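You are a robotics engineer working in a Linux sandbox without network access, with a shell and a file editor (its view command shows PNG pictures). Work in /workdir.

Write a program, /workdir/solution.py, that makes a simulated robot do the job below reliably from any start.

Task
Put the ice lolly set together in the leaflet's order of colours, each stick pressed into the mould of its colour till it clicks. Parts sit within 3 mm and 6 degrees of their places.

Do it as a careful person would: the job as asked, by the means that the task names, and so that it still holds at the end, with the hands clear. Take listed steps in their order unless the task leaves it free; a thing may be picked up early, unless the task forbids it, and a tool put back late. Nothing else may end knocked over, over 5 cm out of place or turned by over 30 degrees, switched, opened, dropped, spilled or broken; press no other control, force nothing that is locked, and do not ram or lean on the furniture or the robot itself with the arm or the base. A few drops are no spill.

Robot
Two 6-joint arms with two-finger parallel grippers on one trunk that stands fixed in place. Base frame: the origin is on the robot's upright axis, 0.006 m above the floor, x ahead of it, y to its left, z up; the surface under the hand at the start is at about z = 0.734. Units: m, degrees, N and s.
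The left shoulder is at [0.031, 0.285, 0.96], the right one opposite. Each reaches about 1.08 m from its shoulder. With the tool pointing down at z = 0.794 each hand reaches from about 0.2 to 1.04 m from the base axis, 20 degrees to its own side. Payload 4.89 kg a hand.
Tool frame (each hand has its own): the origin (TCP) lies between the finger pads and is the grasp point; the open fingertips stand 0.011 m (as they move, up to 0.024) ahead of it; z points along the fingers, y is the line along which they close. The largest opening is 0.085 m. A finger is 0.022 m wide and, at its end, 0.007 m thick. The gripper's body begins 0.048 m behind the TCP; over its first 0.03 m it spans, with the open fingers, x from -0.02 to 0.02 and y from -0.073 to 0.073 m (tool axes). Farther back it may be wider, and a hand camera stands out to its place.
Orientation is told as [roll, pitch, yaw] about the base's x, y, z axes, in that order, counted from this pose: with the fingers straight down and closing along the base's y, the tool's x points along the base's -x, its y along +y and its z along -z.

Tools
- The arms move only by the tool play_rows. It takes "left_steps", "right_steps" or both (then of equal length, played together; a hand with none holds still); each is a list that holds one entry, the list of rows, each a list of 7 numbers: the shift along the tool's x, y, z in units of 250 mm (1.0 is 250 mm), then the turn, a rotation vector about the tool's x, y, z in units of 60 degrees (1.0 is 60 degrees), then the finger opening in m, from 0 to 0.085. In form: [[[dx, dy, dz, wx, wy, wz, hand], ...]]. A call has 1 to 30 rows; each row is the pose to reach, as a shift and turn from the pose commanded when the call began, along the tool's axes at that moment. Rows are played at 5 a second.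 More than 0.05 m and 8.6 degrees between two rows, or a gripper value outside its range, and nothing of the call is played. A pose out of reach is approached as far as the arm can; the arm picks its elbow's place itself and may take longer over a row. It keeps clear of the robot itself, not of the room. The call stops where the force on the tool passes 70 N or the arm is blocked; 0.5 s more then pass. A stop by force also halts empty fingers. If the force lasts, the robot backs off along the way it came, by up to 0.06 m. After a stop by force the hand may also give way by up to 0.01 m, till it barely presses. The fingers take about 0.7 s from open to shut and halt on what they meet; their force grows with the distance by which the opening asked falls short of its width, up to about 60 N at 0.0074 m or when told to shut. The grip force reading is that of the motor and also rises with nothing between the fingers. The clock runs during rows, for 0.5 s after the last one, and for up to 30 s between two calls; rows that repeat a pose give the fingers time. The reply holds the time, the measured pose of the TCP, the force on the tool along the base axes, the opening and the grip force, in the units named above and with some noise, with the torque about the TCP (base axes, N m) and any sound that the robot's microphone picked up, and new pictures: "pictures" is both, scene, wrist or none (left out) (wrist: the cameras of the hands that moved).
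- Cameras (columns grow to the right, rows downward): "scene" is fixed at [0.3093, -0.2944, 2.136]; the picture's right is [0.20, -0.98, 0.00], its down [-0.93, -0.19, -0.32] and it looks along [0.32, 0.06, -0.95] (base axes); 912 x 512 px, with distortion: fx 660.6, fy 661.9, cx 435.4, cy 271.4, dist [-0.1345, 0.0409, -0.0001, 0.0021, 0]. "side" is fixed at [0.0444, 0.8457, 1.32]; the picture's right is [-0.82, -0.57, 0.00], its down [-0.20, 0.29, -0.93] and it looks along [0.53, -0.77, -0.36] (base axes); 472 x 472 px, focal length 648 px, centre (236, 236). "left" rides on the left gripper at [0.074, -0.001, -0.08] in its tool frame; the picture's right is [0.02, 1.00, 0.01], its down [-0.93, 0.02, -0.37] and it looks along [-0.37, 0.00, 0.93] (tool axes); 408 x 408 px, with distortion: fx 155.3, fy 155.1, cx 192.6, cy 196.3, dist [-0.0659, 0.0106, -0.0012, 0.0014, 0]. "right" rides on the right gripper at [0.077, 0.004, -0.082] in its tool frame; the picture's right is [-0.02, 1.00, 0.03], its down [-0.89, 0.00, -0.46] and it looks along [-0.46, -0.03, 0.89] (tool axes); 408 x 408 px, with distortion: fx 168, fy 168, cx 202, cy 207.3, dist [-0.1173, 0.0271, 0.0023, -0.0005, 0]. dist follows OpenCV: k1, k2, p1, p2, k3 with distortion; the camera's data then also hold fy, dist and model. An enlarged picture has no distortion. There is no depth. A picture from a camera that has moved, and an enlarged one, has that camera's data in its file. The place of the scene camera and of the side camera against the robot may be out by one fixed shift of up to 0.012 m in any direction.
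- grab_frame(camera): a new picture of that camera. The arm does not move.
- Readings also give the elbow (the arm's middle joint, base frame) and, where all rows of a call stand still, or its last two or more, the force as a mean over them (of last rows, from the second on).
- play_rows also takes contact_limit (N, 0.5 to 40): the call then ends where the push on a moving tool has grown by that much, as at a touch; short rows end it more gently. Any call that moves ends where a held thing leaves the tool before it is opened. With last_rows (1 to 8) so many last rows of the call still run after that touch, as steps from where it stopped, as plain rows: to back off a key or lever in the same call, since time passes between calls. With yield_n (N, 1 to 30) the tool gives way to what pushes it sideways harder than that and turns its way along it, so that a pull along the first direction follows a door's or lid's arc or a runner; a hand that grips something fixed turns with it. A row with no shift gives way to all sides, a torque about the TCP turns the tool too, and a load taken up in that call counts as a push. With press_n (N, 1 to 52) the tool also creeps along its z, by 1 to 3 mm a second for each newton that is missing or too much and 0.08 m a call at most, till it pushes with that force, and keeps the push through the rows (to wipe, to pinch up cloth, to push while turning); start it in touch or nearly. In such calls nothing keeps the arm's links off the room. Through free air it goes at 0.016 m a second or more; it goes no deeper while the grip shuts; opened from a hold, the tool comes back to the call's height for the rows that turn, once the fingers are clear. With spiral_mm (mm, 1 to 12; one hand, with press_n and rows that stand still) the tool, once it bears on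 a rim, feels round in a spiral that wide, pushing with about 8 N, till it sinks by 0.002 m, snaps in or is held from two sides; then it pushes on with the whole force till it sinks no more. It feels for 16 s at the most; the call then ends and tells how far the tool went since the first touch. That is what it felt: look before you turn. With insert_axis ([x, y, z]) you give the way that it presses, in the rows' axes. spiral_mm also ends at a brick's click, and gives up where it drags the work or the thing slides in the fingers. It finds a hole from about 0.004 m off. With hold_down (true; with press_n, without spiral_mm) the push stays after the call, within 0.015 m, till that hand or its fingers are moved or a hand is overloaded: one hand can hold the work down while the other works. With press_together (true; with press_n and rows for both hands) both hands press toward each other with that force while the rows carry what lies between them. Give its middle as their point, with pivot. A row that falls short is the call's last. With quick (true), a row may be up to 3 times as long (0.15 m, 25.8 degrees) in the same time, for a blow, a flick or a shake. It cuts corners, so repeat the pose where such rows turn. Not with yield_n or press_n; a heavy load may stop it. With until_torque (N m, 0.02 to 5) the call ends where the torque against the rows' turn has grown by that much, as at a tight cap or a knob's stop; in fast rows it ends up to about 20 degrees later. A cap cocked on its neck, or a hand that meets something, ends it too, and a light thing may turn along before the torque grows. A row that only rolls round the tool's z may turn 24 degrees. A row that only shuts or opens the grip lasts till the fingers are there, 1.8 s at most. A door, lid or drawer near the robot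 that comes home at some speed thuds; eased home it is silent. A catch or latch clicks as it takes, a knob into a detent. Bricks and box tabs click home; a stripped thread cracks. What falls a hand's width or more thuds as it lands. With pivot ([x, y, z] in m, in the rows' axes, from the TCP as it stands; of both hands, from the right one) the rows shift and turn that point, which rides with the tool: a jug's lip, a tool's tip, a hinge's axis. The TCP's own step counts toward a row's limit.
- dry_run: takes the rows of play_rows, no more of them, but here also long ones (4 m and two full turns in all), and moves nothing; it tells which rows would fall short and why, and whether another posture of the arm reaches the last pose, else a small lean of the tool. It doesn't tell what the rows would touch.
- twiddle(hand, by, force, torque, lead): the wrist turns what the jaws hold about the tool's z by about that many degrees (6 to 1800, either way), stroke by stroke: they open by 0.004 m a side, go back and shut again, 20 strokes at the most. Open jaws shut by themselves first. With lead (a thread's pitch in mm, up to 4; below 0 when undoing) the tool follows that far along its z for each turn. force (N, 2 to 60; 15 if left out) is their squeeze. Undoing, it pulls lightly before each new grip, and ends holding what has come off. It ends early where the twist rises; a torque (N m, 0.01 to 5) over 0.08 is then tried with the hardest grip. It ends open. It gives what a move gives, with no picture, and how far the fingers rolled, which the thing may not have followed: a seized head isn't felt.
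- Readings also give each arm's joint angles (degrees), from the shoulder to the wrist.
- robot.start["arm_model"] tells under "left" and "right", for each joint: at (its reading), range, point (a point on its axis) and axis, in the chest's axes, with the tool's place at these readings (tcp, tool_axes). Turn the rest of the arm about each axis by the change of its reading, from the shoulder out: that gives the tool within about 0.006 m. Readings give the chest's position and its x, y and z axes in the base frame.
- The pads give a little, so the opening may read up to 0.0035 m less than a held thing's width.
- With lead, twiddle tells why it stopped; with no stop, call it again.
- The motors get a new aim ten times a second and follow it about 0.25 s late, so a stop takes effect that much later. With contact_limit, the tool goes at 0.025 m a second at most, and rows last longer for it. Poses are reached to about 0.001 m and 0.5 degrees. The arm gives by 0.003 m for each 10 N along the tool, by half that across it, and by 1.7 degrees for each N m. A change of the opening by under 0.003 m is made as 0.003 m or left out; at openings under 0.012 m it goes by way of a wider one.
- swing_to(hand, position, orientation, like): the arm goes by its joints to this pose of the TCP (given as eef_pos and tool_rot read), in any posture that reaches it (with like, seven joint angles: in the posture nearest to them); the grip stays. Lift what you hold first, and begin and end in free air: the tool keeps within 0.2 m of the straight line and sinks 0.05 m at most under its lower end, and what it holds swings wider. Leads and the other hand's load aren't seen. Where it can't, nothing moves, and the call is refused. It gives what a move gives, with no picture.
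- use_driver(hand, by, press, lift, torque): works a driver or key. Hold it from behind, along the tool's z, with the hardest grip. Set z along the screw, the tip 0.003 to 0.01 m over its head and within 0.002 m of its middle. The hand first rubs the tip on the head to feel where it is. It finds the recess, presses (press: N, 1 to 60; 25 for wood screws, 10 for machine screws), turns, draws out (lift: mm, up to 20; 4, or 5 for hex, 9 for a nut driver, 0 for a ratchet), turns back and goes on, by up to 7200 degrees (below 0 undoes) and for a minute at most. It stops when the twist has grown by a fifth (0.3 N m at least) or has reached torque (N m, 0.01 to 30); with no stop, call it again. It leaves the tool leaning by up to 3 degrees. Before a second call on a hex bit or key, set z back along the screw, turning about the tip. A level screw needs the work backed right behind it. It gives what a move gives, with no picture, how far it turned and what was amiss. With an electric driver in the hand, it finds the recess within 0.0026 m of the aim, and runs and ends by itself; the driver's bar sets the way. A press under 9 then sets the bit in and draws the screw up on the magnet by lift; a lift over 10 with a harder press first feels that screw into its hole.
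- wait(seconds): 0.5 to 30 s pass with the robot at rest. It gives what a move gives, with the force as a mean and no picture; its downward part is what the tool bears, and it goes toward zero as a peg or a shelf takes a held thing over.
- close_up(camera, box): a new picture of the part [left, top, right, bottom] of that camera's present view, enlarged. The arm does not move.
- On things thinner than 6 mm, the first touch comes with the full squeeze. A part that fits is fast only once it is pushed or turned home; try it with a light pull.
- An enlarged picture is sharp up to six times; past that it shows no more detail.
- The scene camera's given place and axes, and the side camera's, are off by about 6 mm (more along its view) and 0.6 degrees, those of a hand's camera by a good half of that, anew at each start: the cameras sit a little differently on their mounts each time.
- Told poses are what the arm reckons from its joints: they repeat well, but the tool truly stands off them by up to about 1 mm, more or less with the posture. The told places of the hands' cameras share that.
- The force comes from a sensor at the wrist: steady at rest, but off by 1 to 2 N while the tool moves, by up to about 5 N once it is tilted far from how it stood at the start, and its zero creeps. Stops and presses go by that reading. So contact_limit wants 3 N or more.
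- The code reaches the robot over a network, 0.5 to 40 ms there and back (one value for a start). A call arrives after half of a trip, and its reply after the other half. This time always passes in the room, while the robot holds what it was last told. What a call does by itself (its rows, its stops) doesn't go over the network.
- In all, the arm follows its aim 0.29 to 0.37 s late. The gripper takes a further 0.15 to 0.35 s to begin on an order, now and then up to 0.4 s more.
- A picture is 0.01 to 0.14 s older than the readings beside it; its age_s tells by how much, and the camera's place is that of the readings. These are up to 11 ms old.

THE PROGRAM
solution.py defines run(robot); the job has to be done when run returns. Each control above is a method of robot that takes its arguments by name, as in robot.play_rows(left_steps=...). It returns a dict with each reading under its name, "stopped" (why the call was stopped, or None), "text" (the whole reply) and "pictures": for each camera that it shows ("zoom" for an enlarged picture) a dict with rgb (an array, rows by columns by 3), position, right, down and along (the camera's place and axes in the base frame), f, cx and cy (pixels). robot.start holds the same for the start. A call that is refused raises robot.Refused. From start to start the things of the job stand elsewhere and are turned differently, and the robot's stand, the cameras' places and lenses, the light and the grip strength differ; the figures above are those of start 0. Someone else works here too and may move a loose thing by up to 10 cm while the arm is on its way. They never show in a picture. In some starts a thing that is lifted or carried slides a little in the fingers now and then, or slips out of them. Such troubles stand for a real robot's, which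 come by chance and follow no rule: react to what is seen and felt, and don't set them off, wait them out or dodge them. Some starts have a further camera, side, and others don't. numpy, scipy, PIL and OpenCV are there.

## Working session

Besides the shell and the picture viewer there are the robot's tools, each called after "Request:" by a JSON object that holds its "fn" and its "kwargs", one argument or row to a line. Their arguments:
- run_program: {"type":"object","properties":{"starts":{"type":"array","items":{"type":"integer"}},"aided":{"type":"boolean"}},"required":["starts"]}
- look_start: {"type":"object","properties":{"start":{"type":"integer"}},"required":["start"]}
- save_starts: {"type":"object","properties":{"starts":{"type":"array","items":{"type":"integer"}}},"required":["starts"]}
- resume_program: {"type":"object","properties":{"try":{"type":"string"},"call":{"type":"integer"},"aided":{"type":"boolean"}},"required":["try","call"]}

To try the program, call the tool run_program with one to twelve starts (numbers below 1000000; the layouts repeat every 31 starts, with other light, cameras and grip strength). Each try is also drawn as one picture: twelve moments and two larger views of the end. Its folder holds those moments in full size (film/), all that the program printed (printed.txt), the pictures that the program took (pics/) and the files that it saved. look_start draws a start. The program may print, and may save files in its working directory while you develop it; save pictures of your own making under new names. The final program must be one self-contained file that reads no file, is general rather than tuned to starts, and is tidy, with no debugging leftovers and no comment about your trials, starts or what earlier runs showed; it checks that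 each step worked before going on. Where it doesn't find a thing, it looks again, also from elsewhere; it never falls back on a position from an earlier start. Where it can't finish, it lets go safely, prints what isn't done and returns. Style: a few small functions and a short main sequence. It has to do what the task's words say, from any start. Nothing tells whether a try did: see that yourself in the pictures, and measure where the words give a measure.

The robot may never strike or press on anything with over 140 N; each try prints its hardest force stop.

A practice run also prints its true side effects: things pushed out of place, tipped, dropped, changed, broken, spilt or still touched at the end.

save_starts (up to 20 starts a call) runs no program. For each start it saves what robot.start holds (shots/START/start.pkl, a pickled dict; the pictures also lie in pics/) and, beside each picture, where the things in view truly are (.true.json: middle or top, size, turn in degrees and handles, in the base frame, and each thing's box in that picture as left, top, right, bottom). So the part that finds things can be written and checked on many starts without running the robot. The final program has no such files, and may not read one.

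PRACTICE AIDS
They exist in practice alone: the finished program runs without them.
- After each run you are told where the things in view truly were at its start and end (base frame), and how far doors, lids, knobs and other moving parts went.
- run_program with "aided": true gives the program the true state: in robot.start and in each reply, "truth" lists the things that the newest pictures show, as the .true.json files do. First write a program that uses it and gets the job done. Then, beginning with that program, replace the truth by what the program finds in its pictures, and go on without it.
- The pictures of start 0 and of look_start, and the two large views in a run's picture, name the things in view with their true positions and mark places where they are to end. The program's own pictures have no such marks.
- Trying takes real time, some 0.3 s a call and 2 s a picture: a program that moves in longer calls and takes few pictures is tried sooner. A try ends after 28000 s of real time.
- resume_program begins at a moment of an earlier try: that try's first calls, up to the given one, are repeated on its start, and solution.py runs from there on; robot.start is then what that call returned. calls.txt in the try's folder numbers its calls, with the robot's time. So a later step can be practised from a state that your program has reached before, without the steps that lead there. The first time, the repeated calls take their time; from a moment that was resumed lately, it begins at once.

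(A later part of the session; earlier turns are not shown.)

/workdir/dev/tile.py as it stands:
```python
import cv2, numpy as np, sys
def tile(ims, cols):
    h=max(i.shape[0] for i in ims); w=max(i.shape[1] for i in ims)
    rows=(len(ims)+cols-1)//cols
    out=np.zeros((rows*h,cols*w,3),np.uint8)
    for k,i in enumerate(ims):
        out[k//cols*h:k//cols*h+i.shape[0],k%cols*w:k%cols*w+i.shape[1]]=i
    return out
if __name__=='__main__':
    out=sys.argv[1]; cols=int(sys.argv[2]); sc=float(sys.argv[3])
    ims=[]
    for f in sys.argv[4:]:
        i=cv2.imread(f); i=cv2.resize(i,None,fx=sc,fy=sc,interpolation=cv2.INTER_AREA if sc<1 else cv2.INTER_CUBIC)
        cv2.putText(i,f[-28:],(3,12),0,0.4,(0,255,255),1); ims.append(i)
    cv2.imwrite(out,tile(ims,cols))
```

Request:
{"fn": "run_program", "kwargs": {
  "starts": [45,11,17,18,19,20,21,22,23,24,25,26],
  "aided": true
}}

```text
start 45: the program ran to its end; ended at 696 s after 419 calls; force stops 0; side effects: none; picture: runs/021_start45/film.png
truly, at the start (base frame, m): lolly stand middle [0.779, -0.032, 0.782], turned -91.0 degrees; lolly rack middle [0.882, 0.331, 0.761], turned -178.0 degrees; lolly mould middle [0.922, -0.023, 0.78], turned -178.0 degrees; lolly mould middle [0.885, -0.11, 0.78], turned -67.0 degrees; lolly mould middle [0.525, 0.25, 0.749], turned 144.0 degrees; lolly mould middle [0.791, 0.182, 0.787], turned -94.0 degrees; lolly mould middle [0.88, 0.251, 0.787], turned -94.0 degrees; lolly mould middle [0.69, 0.051, 0.78], turned -9.0 degrees; lolly stick middle [0.701, -0.203, 0.756], turned -153.0 degrees; lolly stick middle [0.843, -0.199, 0.753], turned 4.0 degrees; lolly stick middle [0.702, -0.374, 0.757], turned 169.0 degrees; lolly stick middle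 [0.814, -0.402, 0.751], turned 31.0 degrees; lolly stick middle [0.866, -0.259, 0.79], turned -94.0 degrees; lolly stick middle [0.861, -0.335, 0.79], turned -94.0 degrees; stick board middle [0.858, -0.297, 0.76], turned -94.0 degrees; yellow t-shirt middle [0.81, -0.53, 0.77], its own corners (two of the hem, then the upper outer ends) [[0.729, -0.535, 0.738], [0.803, -0.52, 0.738], [0.852, -0.631, 0.737], [0.757, -0.458, 0.737]], the middle of its top edge [0.9, -0.557, 0.738], 20% lying open
truly, at the end (base frame, m): lolly stand middle [0.78, -0.033, 0.782], turned -91.0 degrees; lolly rack middle [0.78, -0.032, 0.816], turned -91.0 degrees; lolly mould middle [0.781, 0.067, 0.799], turned -91.0 degrees; lolly mould middle [0.781, 0.027, 0.799], turned 89.0 degrees; lolly mould middle [0.779, -0.013, 0.799], turned 89.0 degrees; lolly mould middle [0.779, -0.052, 0.799], turned 89.0 degrees; lolly mould middle [0.778, -0.092, 0.799], turned 89.0 degrees; lolly mould middle [0.777, -0.133, 0.799], turned 89.0 degrees; lolly stick middle [0.778, 0.067, 0.841], turned -91.0 degrees; lolly stick middle [0.781, 0.027, 0.837], turned -91.0 degrees; lolly stick middle [0.78, -0.013, 0.837], turned -91.0 degrees; lolly stick middle [0.78, -0.052, 0.837], turned 89.0 degrees; lolly stick middle [0.779, -0.092, 0.837], turned -91.0 degrees; lolly stick middle [0.778, -0.133, 0.837], turned -91.0 degrees
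The set is put together.

start 11: the program ran to its end; ended at 592 s after 325 calls; force stops 0; side effects: none; picture: runs/021_start11/film.png
truly, at the start (base frame, m): lolly stand middle [0.719, 0.024, 0.776], turned 56.0 degrees; lolly rack middle [0.847, 0.436, 0.758], turned 1.0 degrees; lolly mould middle [0.939, -0.023, 0.774], turned -180.0 degrees; lolly mould middle [0.854, 0.345, 0.782], turned 91.0 degrees; lolly mould middle [0.634, 0.296, 0.743], turned -167.0 degrees; lolly mould middle [0.978, 0.162, 0.774], turned 151.0 degrees; lolly mould middle [0.893, 0.132, 0.774], turned -169.0 degrees; lolly mould middle [0.772, 0.269, 0.781], turned 91.0 degrees; lolly stick middle [0.638, -0.18, 0.747], turned 55.0 degrees; lolly stick middle [0.861, -0.251, 0.784], turned -90.0 degrees; lolly stick middle [0.927, -0.361, 0.747], turned -128.0 degrees; lolly stick middle [0.855, -0.177, 0.784], turned 91.0 degrees; lolly stick middle [0.701, -0.241, 0.751], turned -139.0 degrees; lolly stick middle [0.978, -0.12, 0.747], turned 107.0 degrees; stick board middle [0.853, -0.215, 0.755], turned -85.0 degrees; yellow t-shirt middle [0.824, -0.46, 0.764], its own corners (two of the hem, then the upper outer ends) [[0.744, -0.469, 0.732], [0.817, -0.451, 0.732], [0.871, -0.559, 0.732], [0.768, -0.39, 0.732]], the middle of its top edge [0.916, -0.482, 0.733], 20% lying open
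truly, at the end (base frame, m): lolly stand middle [0.719, 0.024, 0.776], turned 56.0 degrees; lolly rack middle [0.719, 0.024, 0.81], turned 56.0 degrees; lolly mould middle [0.665, -0.057, 0.793], turned 56.0 degrees; lolly mould middle [0.686, -0.024, 0.793], turned 56.0 degrees; lolly mould middle [0.709, 0.007, 0.793], turned 56.0 degrees; lolly mould middle [0.731, 0.04, 0.793], turned 56.0 degrees; lolly mould middle [0.753, 0.073, 0.793], turned -124.0 degrees; lolly mould middle [0.775, 0.106, 0.793], turned 56.0 degrees; lolly stick middle [0.665, -0.058, 0.83], turned -125.0 degrees; lolly stick middle [0.686, -0.025, 0.83], turned -125.0 degrees; lolly stick middle [0.709, 0.007, 0.83], turned -124.0 degrees; lolly stick middle [0.731, 0.04, 0.83], turned 56.0 degrees; lolly stick middle [0.754, 0.073, 0.83], turned -124.0 degrees; lolly stick middle [0.775, 0.106, 0.83], turned -123.0 degrees
The set is put together.

start 17: the program ran to its end; ended at 616 s after 349 calls; force stops 0; side effects: none; picture: runs/021_start17/film.png
truly, at the start (base frame, m): lolly stand middle [0.764, 0.159, 0.793], turned -98.0 degrees; lolly rack middle [0.803, 0.537, 0.773], turned 6.0 degrees; lolly mould middle [0.817, 0.447, 0.797], turned -84.0 degrees; lolly mould middle [0.872, 0.286, 0.791], turned 89.0 degrees; lolly mould middle [0.597, 0.303, 0.762], turned -20.0 degrees; lolly mould middle [0.951, 0.232, 0.791], turned 53.0 degrees; lolly mould middle [0.648, 0.214, 0.791], turned 59.0 degrees; lolly mould middle [0.746, 0.369, 0.797], turned -84.0 degrees; lolly stick middle [0.876, 0.183, 0.765], turned 76.0 degrees; lolly stick middle [0.873, -0.162, 0.801], turned 90.0 degrees; lolly stick middle [0.903, 0.038, 0.765], turned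 144.0 degrees; lolly stick middle [0.73, -0.164, 0.771], turned 70.0 degrees; lolly stick middle [0.757, -0.031, 0.765], turned 74.0 degrees; lolly stick middle [0.872, -0.091, 0.801], turned 90.0 degrees; mould board middle [0.811, 0.452, 0.773], turned -84.0 degrees; stick board middle [0.868, -0.126, 0.773], turned -90.0 degrees
truly, at the end (base frame, m): lolly stand middle [0.764, 0.159, 0.793], turned -98.0 degrees; lolly rack middle [0.764, 0.16, 0.825], turned -98.0 degrees; lolly mould middle [0.777, 0.252, 0.809], turned 82.0 degrees; lolly mould middle [0.771, 0.215, 0.809], turned -98.0 degrees; lolly mould middle [0.766, 0.179, 0.809], turned 82.0 degrees; lolly mould middle [0.761, 0.141, 0.809], turned -98.0 degrees; lolly mould middle [0.756, 0.105, 0.809], turned -98.0 degrees; lolly mould middle [0.751, 0.068, 0.809], turned 82.0 degrees; lolly stick middle [0.777, 0.252, 0.845], turned -98.0 degrees; lolly stick middle [0.771, 0.215, 0.844], turned 82.0 degrees; lolly stick middle [0.766, 0.179, 0.844], turned 82.0 degrees; lolly stick middle [0.761, 0.141, 0.844], turned -98.0 degrees; lolly stick middle [0.757, 0.105, 0.844], turned -98.0 degrees; lolly stick middle [0.752, 0.068, 0.844], turned -97.0 degrees
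The set is put together.

start 18: the program ran to its end; ended at 600 s after 410 calls; force stops 0; side effects: none; picture: runs/021_start18/film.png
truly, at the start (base frame, m): lolly stand middle [0.702, 0.098, 0.776], turned -36.0 degrees; lolly rack middle [0.813, 0.487, 0.757], turned 1.0 degrees; lolly mould middle [0.911, 0.249, 0.774], turned 175.0 degrees; lolly mould middle [0.908, 0.075, 0.774], turned -25.0 degrees; lolly mould middle [0.748, 0.411, 0.779], turned 89.0 degrees; lolly mould middle [0.822, 0.409, 0.779], turned 86.0 degrees; lolly mould middle [1.002, 0.383, 0.774], turned 146.0 degrees; lolly mould middle [0.67, 0.372, 0.774], turned 20.0 degrees; lolly stick middle [0.735, -0.046, 0.749], turned -20.0 degrees; lolly stick middle [0.644, -0.08, 0.749], turned 106.0 degrees; lolly stick middle [0.937, -0.025, 0.749], turned -50.0 degrees; lolly stick middle [0.839, -0.178, 0.783], turned -92.0 degrees; lolly stick middle [0.836, -0.111, 0.783], turned 93.0 degrees; lolly stick middle [0.842, -0.254, 0.749], turned -168.0 degrees; mould board middle [0.817, 0.414, 0.756], turned -91.0 degrees; red flannel middle [0.784, 0.646, 0.75], its own corners [[0.779, 0.645, 0.738], [0.875, 0.736, 0.739], [0.89, 0.556, 0.738], [0.64, 0.586, 0.738]], 50% lying open
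truly, at the end (base frame, m): lolly stand middle [0.703, 0.098, 0.776], turned -36.0 degrees; lolly rack middle [0.703, 0.098, 0.806], turned -36.0 degrees; lolly mould middle [0.631, 0.15, 0.791], turned 144.0 degrees; lolly mould middle [0.66, 0.13, 0.791], turned -36.0 degrees; lolly mould middle [0.688, 0.109, 0.791], turned 144.0 degrees; lolly mould middle [0.717, 0.088, 0.791], turned 143.0 degrees; lolly mould middle [0.745, 0.068, 0.791], turned 144.0 degrees; lolly mould middle [0.774, 0.046, 0.791], turned -36.0 degrees; lolly stick middle [0.735, -0.046, 0.749], turned -20.0 degrees; lolly stick middle [0.66, 0.13, 0.824], turned 144.0 degrees; lolly stick middle [0.688, 0.109, 0.824], turned 144.0 degrees; lolly stick middle [0.717, 0.088, 0.824], turned 143.0 degrees; lolly stick middle [0.746, 0.068, 0.824], turned -36.0 degrees; lolly stick middle [0.774, 0.046, 0.824], turned 144.0 degrees
Not done: yellow mould, yellow stick

start 19: the program ran to its end; ended at 390 s after 405 calls; force stops 0; side effects: none; picture: runs/021_start19/film.png
truly, at the start (base frame, m): lolly stand middle [0.79, 0.163, 0.789], turned -84.0 degrees; lolly rack middle [0.828, 0.541, 0.768], turned -174.0 degrees; lolly mould middle [0.626, 0.514, 0.756], turned -23.0 degrees; lolly mould middle [0.945, 0.254, 0.787], turned 161.0 degrees; lolly mould middle [0.708, 0.338, 0.793], turned -18.0 degrees; lolly mould middle [0.76, 0.436, 0.793], turned 97.0 degrees; lolly mould middle [0.982, 0.47, 0.793], turned 12.0 degrees; lolly mould middle [0.844, 0.446, 0.793], turned 96.0 degrees; lolly stick middle [0.817, -0.198, 0.763], turned -50.0 degrees; lolly stick middle [0.848, 0.032, 0.774], turned 33.0 degrees; lolly stick middle [0.916,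 -0.194, 0.763], turned -33.0 degrees; lolly stick middle [0.747, -0.123, 0.765], turned -139.0 degrees; lolly stick middle [0.903, -0.137, 0.797], turned -84.0 degrees; lolly stick middle [0.895, -0.061, 0.797], turned -84.0 degrees; mould board middle [0.838, 0.45, 0.767], turned -84.0 degrees; red flannel middle [0.798, 0.689, 0.759], its own corners [[0.793, 0.687, 0.746], [0.883, 0.784, 0.748], [0.909, 0.605, 0.746], [0.658, 0.619, 0.746]], 50% lying open
truly, at the end (base frame, m): lolly stand middle [0.79, 0.163, 0.789], turned -84.0 degrees; lolly rack middle [0.55, 0.051, 0.747], turned 180.0 degrees; lolly mould middle [0.626, 0.514, 0.756], turned -23.0 degrees; lolly mould middle [0.945, 0.254, 0.787], turned 161.0 degrees; lolly mould middle [0.708, 0.338, 0.793], turned -18.0 degrees; lolly mould middle [0.76, 0.436, 0.793], turned 97.0 degrees; lolly mould middle [0.982, 0.47, 0.793], turned 12.0 degrees; lolly mould middle [0.844, 0.446, 0.793], turned 96.0 degrees; lolly stick middle [0.817, -0.198, 0.763], turned -50.0 degrees; lolly stick middle [0.848, 0.032, 0.774], turned 33.0 degrees; lolly stick middle [0.916, -0.194, 0.763], turned -33.0 degrees; lolly stick middle [0.747, -0.123, 0.765], turned -139.0 degrees; lolly stick middle [0.903, -0.137, 0.797], turned -84.0 degrees; lolly stick middle [0.895, -0.061, 0.797], turned -84.0 degrees
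truly, parts that move: brown carton left bottom flap turns from 90 (shut) to 0 (open) degrees: 0 at the start, 0 to 0 on the way, 0 at the end; brown carton left top flap turns from 90 (shut) to 0 (open) degrees: 0 at the start, 0 to 0 on the way, 0 at the end
Not done: rack, red mould, orange mould, yellow mould, green mould, blue mould, purple mould, red stick, orange stick, yellow stick, green stick, blue stick, purple stick

start 20: the program ran to its end; ended at 612 s after 349 calls; force stops 0; side effects: none; picture: runs/021_start20/film.png
truly, at the start (base frame, m): lolly stand middle [0.773, 0.117, 0.784], turned -88.0 degrees; lolly rack middle [0.857, 0.485, 0.763], turned -173.0 degrees; lolly mould middle [1.065, 0.394, 0.751], turned -163.0 degrees; lolly mould middle [0.665, 0.185, 0.782], turned -14.0 degrees; lolly mould middle [0.612, 0.375, 0.751], turned 155.0 degrees; lolly mould middle [0.702, 0.399, 0.789], turned 11.0 degrees; lolly mould middle [0.905, 0.201, 0.782], turned 66.0 degrees; lolly mould middle [0.851, 0.394, 0.789], turned -89.0 degrees; lolly stick middle [0.768, -0.063, 0.759], turned 53.0 degrees; lolly stick middle [0.708, -0.138, 0.761], turned 58.0 degrees; lolly stick middle [0.86, 0.013, 0.754], turned 107.0 degrees; lolly stick middle [0.865, -0.113, 0.792], turned -88.0 degrees; lolly stick middle [0.867, -0.189, 0.792], turned -84.0 degrees; lolly stick middle [0.953, 0.066, 0.754], turned 107.0 degrees; mould board middle [0.845, 0.399, 0.762], turned -88.0 degrees; yellow t-shirt middle [0.833, -0.391, 0.772], its own corners (two of the hem, then the upper outer ends) [[0.753, -0.401, 0.74], [0.826, -0.382, 0.74], [0.882, -0.49, 0.739], [0.775, -0.323, 0.739]], the middle of its top edge [0.926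, -0.412, 0.74], 20% lying open
truly, at the end (base frame, m): lolly stand middle [0.773, 0.116, 0.784], turned -88.0 degrees; lolly rack middle [0.774, 0.117, 0.818], turned 92.0 degrees; lolly mould middle [0.771, 0.216, 0.801], turned 92.0 degrees; lolly mould middle [0.771, 0.176, 0.801], turned 91.0 degrees; lolly mould middle [0.773, 0.136, 0.801], turned -88.0 degrees; lolly mould middle [0.774, 0.097, 0.801], turned -89.0 degrees; lolly mould middle [0.776, 0.057, 0.801], turned -88.0 degrees; lolly mould middle [0.777, 0.016, 0.801], turned 92.0 degrees; lolly stick middle [0.772, 0.216, 0.839], turned -88.0 degrees; lolly stick middle [0.772, 0.176, 0.839], turned -89.0 degrees; lolly stick middle [0.774, 0.136, 0.839], turned -88.0 degrees; lolly stick middle [0.775, 0.097, 0.839], turned -89.0 degrees; lolly stick middle [0.776, 0.057, 0.839], turned 92.0 degrees; lolly stick middle [0.777, 0.017, 0.839], turned 92.0 degrees
The set is put together.

start 21: the program ran to its end; ended at 533 s after 319 calls; force stops 0; side effects: none; picture: runs/021_start21/film.png
truly, at the start (base frame, m): lolly stand middle [0.704, 0.036, 0.787], turned 118.0 degrees; lolly rack middle [0.841, 0.422, 0.766], turned 179.0 degrees; lolly mould middle [0.883, 0.059, 0.785], turned -108.0 degrees; lolly mould middle [0.889, 0.002, 0.785], turned -75.0 degrees; lolly mould middle [0.687, 0.3, 0.791], turned -117.0 degrees; lolly mould middle [0.752, 0.25, 0.791], turned 88.0 degrees; lolly mould middle [0.911, 0.118, 0.754], turned -103.0 degrees; lolly mould middle [0.838, 0.323, 0.791], turned 88.0 degrees; lolly stick middle [0.672, -0.235, 0.761], turned -151.0 degrees; lolly stick middle [0.836, -0.188, 0.795], turned -91.0 degrees; lolly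 stick middle [0.88, -0.11, 0.757], turned 123.0 degrees; lolly stick middle [0.714, -0.309, 0.76], turned -87.0 degrees; lolly stick middle [0.752, -0.186, 0.795], turned -91.0 degrees; lolly stick middle [0.834, -0.264, 0.795], turned -91.0 degrees; stick board middle [0.83, -0.226, 0.765], turned -91.0 degrees; yellow t-shirt middle [0.79, -0.465, 0.774], its own corners (two of the hem, then the upper outer ends) [[0.709, -0.47, 0.743], [0.783, -0.455, 0.742], [0.833, -0.565, 0.742], [0.735, -0.393, 0.742]], the middle of its top edge [0.881, -0.49, 0.743], 20% lying open
truly, at the end (base frame, m): lolly stand middle [0.705, 0.036, 0.787], turned 118.0 degrees; lolly rack middle [0.705, 0.036, 0.821], turned -62.0 degrees; lolly mould middle [0.751, -0.053, 0.804], turned -62.0 degrees; lolly mould middle [0.733, -0.017, 0.804], turned -62.0 degrees; lolly mould middle [0.715, 0.018, 0.804], turned -62.0 degrees; lolly mould middle [0.696, 0.053, 0.804], turned 118.0 degrees; lolly mould middle [0.677, 0.089, 0.804], turned 117.0 degrees; lolly mould middle [0.659, 0.124, 0.804], turned 118.0 degrees; lolly stick middle [0.752, -0.053, 0.841], turned 118.0 degrees; lolly stick middle [0.733, -0.017, 0.842], turned -62.0 degrees; lolly stick middle [0.716, 0.018, 0.841], turned -62.0 degrees; lolly stick middle [0.697, 0.053, 0.841], turned -62.0 degrees; lolly stick middle [0.677, 0.089, 0.841], turned -63.0 degrees; lolly stick middle [0.66, 0.124, 0.841], turned -62.0 degrees
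The set is put together.

start 22: the program ran to its end; ended at 582 s after 345 calls; force stops 0; side effects: none; picture: runs/021_start22/film.png
truly, at the start (base frame, m): lolly stand middle [0.666, 0.301, 0.792], turned 35.0 degrees; lolly rack middle [0.749, 0.7, 0.773], turned 178.0 degrees; lolly mould middle [0.671, 0.552, 0.796], turned 92.0 degrees; lolly mould middle [0.838, 0.398, 0.79], turned -140.0 degrees; lolly mould middle [0.747, 0.554, 0.796], turned -91.0 degrees; lolly mould middle [0.745, 0.622, 0.796], turned -88.0 degrees; lolly mould middle [1.031, 0.605, 0.79], turned 32.0 degrees; lolly mould middle [0.611, 0.556, 0.796], turned -22.0 degrees; lolly stick middle [0.949, 0.055, 0.764], turned -91.0 degrees; lolly stick middle [0.573, 0.038, 0.767], turned 114.0 degrees; lolly stick middle [0.846, -0.023, 0.764], turned -18.0 degrees; lolly stick middle [0.596, 0.121, 0.764], turned 40.0 degrees; lolly stick middle [0.744, 0.026, 0.799], turned 105.0 degrees; lolly stick middle [0.727, 0.091, 0.799], turned -81.0 degrees; stick board middle [0.731, 0.057, 0.772], turned -75.0 degrees; mould board middle [0.74, 0.627, 0.772], turned -88.0 degrees
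truly, at the end (base frame, m): lolly stand middle [0.666, 0.301, 0.792], turned 35.0 degrees; lolly rack middle [0.666, 0.302, 0.822], turned -145.0 degrees; lolly mould middle [0.592, 0.251, 0.807], turned 35.0 degrees; lolly mould middle [0.621, 0.271, 0.807], turned -145.0 degrees; lolly mould middle [0.651, 0.292, 0.807], turned -145.0 degrees; lolly mould middle [0.681, 0.313, 0.807], turned -145.0 degrees; lolly mould middle [0.711, 0.333, 0.807], turned 35.0 degrees; lolly mould middle [0.74, 0.354, 0.807], turned -145.0 degrees; lolly stick middle [0.592, 0.251, 0.841], turned -144.0 degrees; lolly stick middle [0.622, 0.271, 0.841], turned -145.0 degrees; lolly stick middle [0.651, 0.292, 0.841], turned -146.0 degrees; lolly stick middle [0.681, 0.313, 0.841], turned -145.0 degrees; lolly stick middle [0.711, 0.333, 0.841], turned 35.0 degrees; lolly stick middle [0.741, 0.354, 0.841], turned -145.0 degrees
The set is put together.

start 23: the program ran to its end; ended at 595 s after 346 calls; force stops 0; side effects: none; picture: runs/021_start23/film.png
truly, at the start (base frame, m): lolly stand middle [0.771, 0.03, 0.783], turned -24.0 degrees; lolly rack middle [0.903, 0.391, 0.763], turned 176.0 degrees; lolly mould middle [0.708, 0.266, 0.781], turned 169.0 degrees; lolly mould middle [0.81, 0.157, 0.781], turned 150.0 degrees; lolly mould middle [0.799, 0.327, 0.787], turned 80.0 degrees; lolly mould middle [0.917, 0.138, 0.781], turned 102.0 degrees; lolly mould middle [1.089, 0.285, 0.781], turned 9.0 degrees; lolly mould middle [0.878, 0.313, 0.787], turned 80.0 degrees; lolly stick middle [0.832, -0.128, 0.753], turned -41.0 degrees; lolly stick middle [0.686, -0.2, 0.76], turned 66.0 degrees; lolly stick middle [0.975, -0.275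, 0.759], turned 17.0 degrees; lolly stick middle [0.749, -0.204, 0.79], turned 96.0 degrees; lolly stick middle [0.836, -0.267, 0.79], turned 96.0 degrees; lolly stick middle [0.828, -0.196, 0.79], turned 96.0 degrees; yellow t-shirt middle [0.773, -0.459, 0.772], its own corners (two of the hem, then the upper outer ends) [[0.692, -0.461, 0.74], [0.767, -0.45, 0.74], [0.811, -0.562, 0.74], [0.723, -0.385, 0.74]], the middle of its top edge [0.863, -0.49, 0.741], 20% lying open; stick board middle [0.827, -0.232, 0.762], turned -84.0 degrees
truly, at the end (base frame, m): lolly stand middle [0.772, 0.03, 0.783], turned -24.0 degrees; lolly rack middle [0.772, 0.029, 0.815], turned 156.0 degrees; lolly mould middle [0.685, 0.069, 0.799], turned 156.0 degrees; lolly mould middle [0.719, 0.053, 0.799], turned 156.0 degrees; lolly mould middle [0.755, 0.037, 0.799], turned -24.0 degrees; lolly mould middle [0.789, 0.022, 0.799], turned 156.0 degrees; lolly mould middle [0.824, 0.005, 0.799], turned 156.0 degrees; lolly mould middle [0.859, -0.01, 0.799], turned -24.0 degrees; lolly stick middle [0.685, 0.069, 0.835], turned 156.0 degrees; lolly stick middle [0.719, 0.053, 0.834], turned 155.0 degrees; lolly stick middle [0.755, 0.037, 0.835], turned 156.0 degrees; lolly stick middle [0.789, 0.022, 0.835], turned -25.0 degrees; lolly stick middle [0.824, 0.006, 0.835], turned 156.0 degrees; lolly stick middle [0.859, -0.01, 0.835], turned 156.0 degrees
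The set is put together.

start 24: the program ran to its end; ended at 607 s after 358 calls; force stops 0; side effects: none; picture: runs/021_start24/film.png
truly, at the start (base frame, m): lolly stand middle [0.78, -0.055, 0.787], turned 38.0 degrees; lolly rack middle [0.826, 0.324, 0.766], turned -178.0 degrees; lolly mould middle [0.919, 0.231, 0.791], turned 92.0 degrees; lolly mould middle [0.695, 0.214, 0.791], turned -168.0 degrees; lolly mould middle [0.754, 0.148, 0.791], turned -86.0 degrees; lolly mould middle [1.057, 0.218, 0.785], turned 139.0 degrees; lolly mould middle [0.838, 0.152, 0.791], turned 92.0 degrees; lolly mould middle [0.835, 0.227, 0.791], turned -88.0 degrees; lolly stick middle [0.726, -0.259, 0.763], turned 95.0 degrees; lolly stick middle [0.854, -0.359, 0.795], turned -102.0 degrees; lolly stick middle [0.714, -0.376, 0.763], turned 76.0 degrees; lolly stick middle [0.848, -0.126, 0.757], turned 47.0 degrees; lolly stick middle [0.868, -0.284, 0.795], turned -101.0 degrees; lolly stick middle [0.922, -0.206, 0.757], turned 174.0 degrees; stick board middle [0.856, -0.321, 0.765], turned -101.0 degrees; mould board middle [0.83, 0.232, 0.765], turned -88.0 degrees
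truly, at the end (base frame, m): lolly stand middle [0.78, -0.055, 0.787], turned 38.0 degrees; lolly rack middle [0.78, -0.055, 0.82], turned -142.0 degrees; lolly mould middle [0.701, -0.116, 0.804], turned 38.0 degrees; lolly mould middle [0.733, -0.091, 0.804], turned -142.0 degrees; lolly mould middle [0.765, -0.067, 0.804], turned -143.0 degrees; lolly mould middle [0.796, -0.042, 0.804], turned -142.0 degrees; lolly mould middle [0.827, -0.019, 0.804], turned 38.0 degrees; lolly mould middle [0.859, 0.006, 0.804], turned 38.0 degrees; lolly stick middle [0.701, -0.117, 0.841], turned -142.0 degrees; lolly stick middle [0.733, -0.091, 0.841], turned -142.0 degrees; lolly stick middle [0.765, -0.068, 0.841], turned -143.0 degrees; lolly stick middle [0.796, -0.043, 0.841], turned -143.0 degrees; lolly stick middle [0.828, -0.02, 0.841], turned -143.0 degrees; lolly stick middle [0.859, 0.005, 0.841], turned -142.0 degrees
The set is put together.

start 25: the program ran to its end; ended at 598 s after 332 calls; force stops 0; side effects: none; picture: runs/021_start25/film.png
truly, at the start (base frame, m): lolly stand middle [0.742, -0.086, 0.784], turned -95.0 degrees; lolly rack middle [0.844, 0.252, 0.764], turned 178.0 degrees; lolly mould middle [0.844, -0.099, 0.782], turned 84.0 degrees; lolly mould middle [0.839, -0.19, 0.782], turned -92.0 degrees; lolly mould middle [0.762, 0.19, 0.788], turned 84.0 degrees; lolly mould middle [0.636, 0.109, 0.752], turned -152.0 degrees; lolly mould middle [0.84, 0.182, 0.788], turned 84.0 degrees; lolly mould middle [0.901, -0.041, 0.782], turned -155.0 degrees; lolly stick middle [0.644, -0.351, 0.76], turned -148.0 degrees; lolly stick middle [0.726, -0.255, 0.756], turned -23.0 degrees; lolly stick middle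 [0.709, -0.454, 0.759], turned -8.0 degrees; lolly stick middle [0.809, -0.476, 0.756], turned -168.0 degrees; lolly stick middle [0.792, -0.319, 0.791], turned 86.0 degrees; lolly stick middle [0.794, -0.39, 0.791], turned 91.0 degrees; mould board middle [0.835, 0.187, 0.763], turned -96.0 degrees; yellow t-shirt middle [0.738, -0.597, 0.774], its own corners (two of the hem, then the upper outer ends) [[0.657, -0.598, 0.742], [0.731, -0.588, 0.742], [0.775, -0.7, 0.742], [0.688, -0.523, 0.742]], the middle of its top edge [0.827, -0.629, 0.742], 20% lying open
truly, at the end (base frame, m): lolly stand middle [0.742, -0.086, 0.784], turned -95.0 degrees; lolly rack middle [0.743, -0.086, 0.815], turned 85.0 degrees; lolly mould middle [0.75, 0.007, 0.8], turned -95.0 degrees; lolly mould middle [0.747, -0.03, 0.8], turned 86.0 degrees; lolly mould middle [0.744, -0.068, 0.8], turned -95.0 degrees; lolly mould middle [0.741, -0.105, 0.8], turned -95.0 degrees; lolly mould middle [0.739, -0.143, 0.8], turned -94.0 degrees; lolly mould middle [0.735, -0.18, 0.8], turned -95.0 degrees; lolly stick middle [0.751, 0.007, 0.835], turned -95.0 degrees; lolly stick middle [0.747, -0.03, 0.835], turned 85.0 degrees; lolly stick middle [0.745, -0.068, 0.835], turned -95.0 degrees; lolly stick middle [0.741, -0.105, 0.835], turned 85.0 degrees; lolly stick middle [0.739, -0.143, 0.835], turned 86.0 degrees; lolly stick middle [0.736, -0.18, 0.835], turned 85.0 degrees
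The set is put together.

start 26: the program ran to its end; ended at 745 s after 486 calls; force stops 0; side effects: none; picture: runs/021_start26/film.png
truly, at the start (base frame, m): lolly stand middle [0.731, 0.105, 0.777], turned -153.0 degrees; lolly rack middle [0.87, 0.407, 0.757], turned 176.0 degrees; lolly mould middle [0.958, 0.108, 0.775], turned 71.0 degrees; lolly mould middle [0.88, -0.097, 0.775], turned 169.0 degrees; lolly mould middle [0.702, 0.335, 0.775], turned -114.0 degrees; lolly mould middle [0.786, 0.269, 0.781], turned 89.0 degrees; lolly mould middle [0.942, 0.184, 0.775], turned 111.0 degrees; lolly mould middle [0.864, 0.337, 0.781], turned 89.0 degrees; lolly stick middle [0.774, -0.127, 0.749], turned -32.0 degrees; lolly stick middle [0.784, -0.024, 0.749], turned 87.0 degrees; lolly stick middle [0.961, -0.361, 0.749], turned 169.0 degrees; lolly stick middle [0.945, -0.036, 0.749], turned 87.0 degrees; lolly stick middle [0.828, -0.203, 0.784], turned 81.0 degrees; lolly stick middle [0.818, -0.272, 0.784], turned 86.0 degrees; yellow t-shirt middle [0.787, -0.458, 0.768], its own corners (two of the hem, then the upper outer ends) [[0.706, -0.463, 0.736], [0.78, -0.449, 0.736], [0.829, -0.559, 0.735], [0.734, -0.386, 0.735]], the middle of its top edge [0.878, -0.485, 0.736], 20% lying open; stick board middle [0.818, -0.237, 0.757], turned -99.0 degrees
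truly, at the end (base frame, m): lolly stand middle [0.731, 0.105, 0.777], turned -153.0 degrees; lolly rack middle [0.732, 0.105, 0.807], turned -153.0 degrees; lolly mould middle [0.814, 0.146, 0.792], turned -153.0 degrees; lolly mould middle [0.78, 0.13, 0.792], turned -153.0 degrees; lolly mould middle [0.748, 0.113, 0.792], turned 27.0 degrees; lolly mould middle [0.716, 0.097, 0.792], turned -153.0 degrees; lolly mould middle [0.683, 0.08, 0.792], turned -153.0 degrees; lolly mould middle [0.651, 0.063, 0.792], turned -153.0 degrees; lolly stick middle [0.814, 0.146, 0.826], turned 26.0 degrees; lolly stick middle [0.78, 0.13, 0.826], turned 27.0 degrees; lolly stick middle [0.748, 0.112, 0.826], turned 27.0 degrees; lolly stick middle [0.716, 0.096, 0.826], turned 27.0 degrees; lolly stick middle [0.683, 0.079, 0.826], turned -153.0 degrees; lolly stick middle [0.651, 0.063, 0.826], turned -153.0 degrees
The set is put together.
```

```bash
cd /workdir; dev/tr 021; echo; grep -nE "green stick" runs/021_start45/log.txt | head -8 | cut -c1-60
```

```text
== 021_start11
== 021_start17
== 021_start18
  yellow mould: the yellow mould slipped out of the fingers #78
  yellow mould: no hand can get at the yellow mould #98
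  yellow mould: the yellow mould is not where it was #121 #144 #167
  yellow mould: no hand can get at the yellow mould #188
== 021_start19
  rack: the rack does not go in #114
  rack: no hand can get at the rack #174 #229
  rack: the rack is not where it was #288
  rack: no hand can get at the rack #346
  rack: the rack is not where it was #403
== 021_start20
== 021_start21
== 021_start22
== 021_start23
== 021_start24
== 021_start25
== 021_start26
  rack: the rack is not home #74 #109 #142 #176 #210
== 021_start45
  blue mould: the blue mould slipped out of the fingers #111
  green stick: the green stick is not seen in the other hand #219
  blue stick: the blue stick slipped out of the fingers #324

9:[45 #54] found [('orange stick', 0.75, 0.3), ('green stick
103:[323 #208] plan green stick right low w10 skew 0 lean 11
104:[326 #210] follow right green stick True 0.82 moved [ 0.
105:[326 #210] plan green stick right low w10 skew 0 lean 11
109:[343 #219] !! green stick: the green stick is not seen i
114:[362 #238] found [('green stick', 0.88, 0.0)]
116:[367 #240] follow right green stick True 0.79 moved [-0.
117:[367 #240] plan green stick right low w10 skew 0 lean 10
```

```bash
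cd /workdir && dev/lg 021 45 210 264 140; echo; dev/lg 021 19 54 85 130; echo;  dev/lg 021 26 66 109 130; echo; dev/lg 021 18 72 121 130
```

```text
[326 #210] follow right green stick True 0.82 moved [0.1 -0.1 -1.9] err [-0.5 -0.2 -0.7] tilt 107/107 d47
[326 #210] plan green stick right low w10 skew 0 lean 110 cost 0.0 slant 8 room [0. 6.] 0.2s
[333 #214] gripped 10.3/10.5
[335 #215] hand over top w12 skew 0 lean 0 cost 0.0 slants 60 52 0.3s
[340 #217] held 0.47 slid [-0.1 0. 7.8 -0. -3.7 -0.3] err [0.9 -0.7 5.1] tilt 56/76 d48
[343 #219] !! green stick: the green stick is not seen in the other hand
[352 #222] . right {cl 4} [601. -49.4 808.4] F [0.2 0. -0.1] g 0.0103 r8 force on the tool chang 
[352 #222] feel True [120.2 -240.3 -126.9]
[355 #224] set down
[359 #228] stand True 0.75 moved [0. -0.2 0.3] d49
[362 #238] found [('green stick', 0.88, 0.0)]
[362 #238] surveyed, missing [] level 0.7359 size 1.0481
[367 #240] follow right green stick True 0.79 moved [-0.2 -0.2 -1.9] err [-0.4 -0. 0.8] tilt 104/104 d50
[367 #240] plan green stick right low w10 skew 0 lean 100 cost 0.0 slant 4 room [0. 6.] 0.2s
[369 #242] follow right green stick True 0.82 moved [0.2 0.1 -0.7] err [-0.2 0. 0.1] tilt 104/104 d51
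[369 #242] plan green stick right low w10 skew 0 lean 100 cost 0.0 slant 4 room [0. 6.] 0.2s
[376 #246] gripped 10.3/10.5
[379 #247] hand over top w12 skew 0 lean 0 cost 0.0 slants 50 50 0.2s
[382 #249] held 0.79 slid [-0.5 0.2 0.5 0.2 -0.1 0.1] err [-0.5 0.3 -0.2] tilt 50/50 d52
[385 #251] taker sees 0.79 [1.4 -0.6 -1.1 -0. -0.2 -0.2] err [-1. -0. 0.5] tilt 50/50 d53
[392 #255] gripped 12.0/12.1
[402 #260] held 0.55 slid [-3.7 -0.3 -2.9 -0.5 2.2 0.4] err [2.6 -0.2 -2.8] tilt 2/1 d54
[402 #261] stand True 0.77 moved [-0. -0.1 0.3] d55
[408 #263] . left {cl 5} [776.7 66.3 883.3] F [1.3 -1.1 0.9] g 0.012 r17 force on the tool chan 
[408 #263] feel True [0.5 -0.2 4.4]
[410 #264] . left {'press_n': 25} [778.7 66.3 879.5] F [1.7 -0.6 22.7] g 0.012 

[43 #65] found [('blue mould', 0.86, 0.0), ('purple mould', 0.89, 0.0), ('orange mould', 0.83, 0.2), ('red mould', 0.87, 0.3), ('g
[43 #65] found [('blue stick', 0.91, 0.0), ('purple stick', 0.85, 0.1), ('green stick', 0.82, 0.0), ('yellow stick', 0.9, 0.1), ('
[43 #65] surveyed, missing ['orange stick'] level 0.7442 size 1.0431
[43 #65] plan rack left top w61 skew 0 lean 0 cost 0.0 slant 1 room [0. 6.] 0.3s
[67 #67] follow left rack True 0.92 moved [0. 1.4 -1.1] err [0.3 -0.6 -0.1] tilt 0/0 d7
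[67 #67] plan rack left top w61 skew 0 lean 0 cost 0.0 slant 0 room [0. 6.] 0.2s
[74 #71] gripped 60.7/60.5
[80 #74] held 0.77 slid [0.1 -0.1 1.5 0.2 -0.1 -0.1] err [-0.2 -0.2 -0.7] tilt 0/0 d8
[80 #75] stand True 0.77 moved [-1.3 -1.3 -0.2] d9
[83 #77] . left {cl 5} [788.3 161.6 848.9] F [0.8 -0.5 -0.3] g 0.0607 r5 force on the tool chang 
[83 #77] feel True [-0.7 -0.2 14.5]
[86 #80] held 0.75 slid [0.2 -0. -0.3 0.1 0. 0. ] err [0.3 -0.5 -1.3] tilt 0/0 d10
[86 #81] stand True 0.77 moved [-0. -0. -0.1] d11
[90 #83] . left {cl 5} [788.7 161.3 848.5] F [-0.3 0.9 -0.9] g 0.0607 r5 force on the tool chang 
[90 #83] feel True [-0.6 0.1 14.5]

[80 #67] . left {cl 5} [731.7 104.7 830.2] F [0.1 -0.8 1.7] g 0.0166 r7 force on the tool chang 
[80 #67] feel True [-0.1 -0.4 8. ]
[82 #68] . left {'press_n': 25} [731.8 104.6 830.2] F [-6.3 2. 24.9] g 0.0166 
[84 #69] . left {'press_n': 34} [732.3 103.9 824.3] F [-5.6 -0.8 29.3] g 0.0166 
[87 #70] . left {'press_n': 34} [732.5 103.6 818.3] F [-2.8 -1.7 28.6] g 0.0158 
[89 #71] . left {'press_n': 6} [732. 103.8 818.3] F [0.5 -1.9 5.8] g 0.0158 
[89 #71] press False [-0.1 0.6 -3.9]
[92 #74] stand False 0.34 moved [0. 0. 0.] d12
[92 #74] NOT SEATED rack 0.34 [-0.1 0.6 -3.9] err [1. -1.1 -8.3] tilt 0/4 d13
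[92 #74] !! rack: the rack is not home
[97 #79] stand True 0.82 moved [-0.4 1.1 -0. ] d14
[100 #94] surveyed, missing [] level 0.7331 size 0.9641
[105 #96] follow left rack True 0.84 moved [-1.9 -2.7 6.7] err [0.9 -1.1 -0.8] tilt 3/4 d15
[105 #96] plan rack left top w56 skew 0 lean 0 cost 0.0 slant 3 room [0. 6.] 0.3s
[108 #98] follow left rack True 0.94 moved [-0.3 0.1 0.7] err [0.6 -0.9 -0.1] tilt 4/4 d16
[108 #98] plan rack left top w56 skew 0 lean 0 cost 0.0 slant 4 room [0. 6.] 0.3s
[116 #102] gripped 55.4/55.9
[118 #103] . left {'press_n': 25} [732.8 104.7 826.2] F [-5.8 2.1 24.7] g 0.0554 
[120 #104] . left {'press_n': 34} [732.9 104.6 825.7] F [-7.2 3.7 33.4] g 0.0554 
[122 #105] . left {'press_n': 43} [732.8 104.8 794. ] F [-1.1 2.5 9.8] g 0.0565 
[124 #106] . left {'press_n': 6} [732.5 105. 793. ] F [-0.7 3.4 6. ] g 0.0576 
[124 #106] press False [-0.4 0.2 -24.5]
[127 #109] stand False 0.28 moved [0. 0. 0.] d17
[127 #109] NOT SEATED rack 0.28 [-0.4 0.2 -24.5] err [-1.3 3. -8.4] tilt 0/6 d18
[127 #109] !! rack: the rack is not home

[90 #73] gripped 43.5/43.7
[95 #76] held 0.78 slid [-0.1 0.1 6. -0. 0.2 0.1] err [-0.1 0.2 0.2] tilt 0/0 d13
[95 #77] stand True 0.8 moved [0.5 -0.5 0.2] d14
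[98 #78] . left {cl 5} [631.2 151.2 875.9] F [0.3 -0.2 0.5] g 0.0327 r10 held thing left the to 
[98 #78] !! yellow mould: the yellow mould slipped out of the fingers
[102 #82] stand True 0.84 moved [-0.1 0.3 -0. ] d15
[102 #96] surveyed, missing [] level 0.7345 size 0.9300
[108 #98] follow left yellow mould True 0.71 moved [27.5 -12.1 -51.9] err [22.3 -12.8 -17.4] tilt 25/0 d16
[108 #98] !! yellow mould: no hand can get at the yellow mould
[118 #102] stand True 0.83 moved [0. 0. -0.1] d17
[118 #117] found [('yellow mould', 0.78, 0.0)]
[118 #117] surveyed, missing [] level 0.7345 size 0.9300
[125 #119] follow left yellow mould True 0.69 moved [23. -14.7 -5. ] err [25.7 -14.4 -17. ] tilt 28/0 d18
[125 #119] plan yellow mould left low w19 skew 0 lean 60 cost 2.0 slant 62 room [2.9 3. ] 2.4s
[135 #121] follow left yellow mould False 0.45 moved [0. 0. 0.] err [25.7 -14.4 -17. ] tilt 28/0 d19
[135 #121] !! yellow mould: the yellow mould is not where it was
```

```bash
cd /workdir && dev/lg 021 45 264 270 140; dev/lg 021 26 58 66 130; dev/lg 021 26 110 260 110 | grep -E "press|SEAT|feel"; dev/lg 021 19 86 114 100 | grep feel; grep " cal " runs/021_start19/log.txt | cut -c1-400;  python3 dev/tile.py v/a.jpg 3 0.72 runs/021_start45/d048.jpg runs/021_start45/d054.jpg runs/021_start19/d00{8,9}.jpg runs/021_start26/d013.jpg runs/021_start18/d016.jpg
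```

```text
[410 #264] . left {'press_n': 25} [778.7 66.3 879.5] F [1.7 -0.6 22.7] g 0.012 
[412 #265] . left {'press_n': 25} [779. 66.2 879.2] F [1.9 0.8 25.3] g 0.012 
[414 #266] . left {'press_n': 34} [779.8 66.1 878.4] F [3.5 -0.1 32.7] g 0.012 
[416 #267] . left {'press_n': 43} [780.5 65.9 876.1] F [1.8 0.3 42.8] g 0.012 
[418 #268] . left {'press_n': 52} [780.2 65.9 875.9] F [2.2 0.2 51.5] g 0.012 
[420 #269] . left {'press_n': 6} [777.8 66.4 876.3] F [1.4 -1.5 6.1] g 0.012 
[420 #269] press False [0.4 0.9 -2.5]
[70 #58] held 0.83 slid [-0.4 0.2 0.1 0.3 0.6 -0.1] err [0. -0.6 -0.6] tilt 1/1 d8
[70 #59] stand True 0.45 moved [0.6 -1. 0.1] d9
[74 #61] . left {cl 5} [732.1 105.2 836.9] F [-0.9 0.6 1.1] g 0.0158 r6 force on the tool chang 
[74 #61] feel True [-0.5 -0.7 14.7]
[76 #64] held 0.82 slid [0. -0.1 -0.2 -0.1 0.2 0.2] err [0.7 -0.4 -0.6] tilt 0/0 d10
[76 #65] stand True 0.51 moved [-0.3 -0.1 0.3] d11
[152 #137] . left {'press_n': 25} [734.4 100.8 825.5] F [-5.8 2.3 23.4] g 0.0554 
[154 #138] . left {'press_n': 34} [734.8 100.9 819.4] F [-4.4 2.4 21.2] g 0.0554 
[157 #139] . left {'press_n': 6} [734.6 101.2 819.4] F [0.7 0.7 4.8] g 0.0554 
[157 #139] press False [-0.4 4.1 1.9]
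[160 #142] NOT SEATED rack 0.31 [-0.4 4.1 1.9] err [-2.2 3.9 -8.4] tilt 0/5 d23
[186 #171] . left {'press_n': 25} [735.4 100.6 825.3] F [-7.1 1.9 24.6] g 0.0562 
[188 #172] . left {'press_n': 34} [736. 100.8 818.2] F [-6.9 2.8 33.2] g 0.0554 
[190 #173] . left {'press_n': 6} [735.9 101. 818.2] F [-2.5 -0.6 7.3] g 0.0554 
[190 #173] press False [-1.5 4.9 0.7]
[193 #176] NOT SEATED rack 0.35 [-1.5 4.9 0.7] err [-2.2 4.9 -8.4] tilt 0/7 d28
[218 #204] . left {'press_n': 25} [735.5 99.3 825.3] F [-7.1 2.6 24.7] g 0.0554 
[220 #205] . left {'press_n': 34} [735.7 99.3 824.3] F [-9.9 3.7 33.6] g 0.0554 
[223 #206] . left {'press_n': 43} [735.8 99.7 788.4] F [0.6 1.7 7.8] g 0.0576 
[225 #207] . left {'press_n': 6} [735.8 99.7 788.4] F [1.1 1.6 5.8] g 0.0576 
[225 #207] press False [-0.8 5.8 -29.1]
[229 #210] NOT SEATED rack 0.2 [-0.8 5.8 -29.1] err [-4.2 6.9 -8.4] tilt 0/7 d33
[262 #245] feel True [-0.4 -0.5 0.2]
[262 #245] press False [-0.4 -0.5 0.2]
[265 #248] SEATED rack 0.8 [0. 0.2 0.1] err [-0. -0.5 -0.3] tilt 0/0 d40
[96 #89] feel True [-0.4 0. 14.4]
[102 #95] feel True [2. 0.1 15.8]
[108 #101] feel True [-1.9 0.4 14.5]
[114 #107] feel True [0.6 1. 19. ]
[120 #113] feel True [-0.2 -1. 15.4]
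[36 #40] cal [('s', 'rack', 0.96), ('s', 'mould b', 0.7), ('s', 'leaflet', 0.75), ('s', 'stand', 0.78), ('s', 'stick b', 0.68), ('l', 'mould b', 0.52), ('l', 'rack', 0.95), ('l', 'stand', 0.74), ('l', 'stand', 0.63), ('l', 'pads', 0.86), ('r', 'stick b', 0.56), ('r', 'stand', 0.64), ('r', 'stand', 0.8), ('r', 'pads', 0.88)]
```

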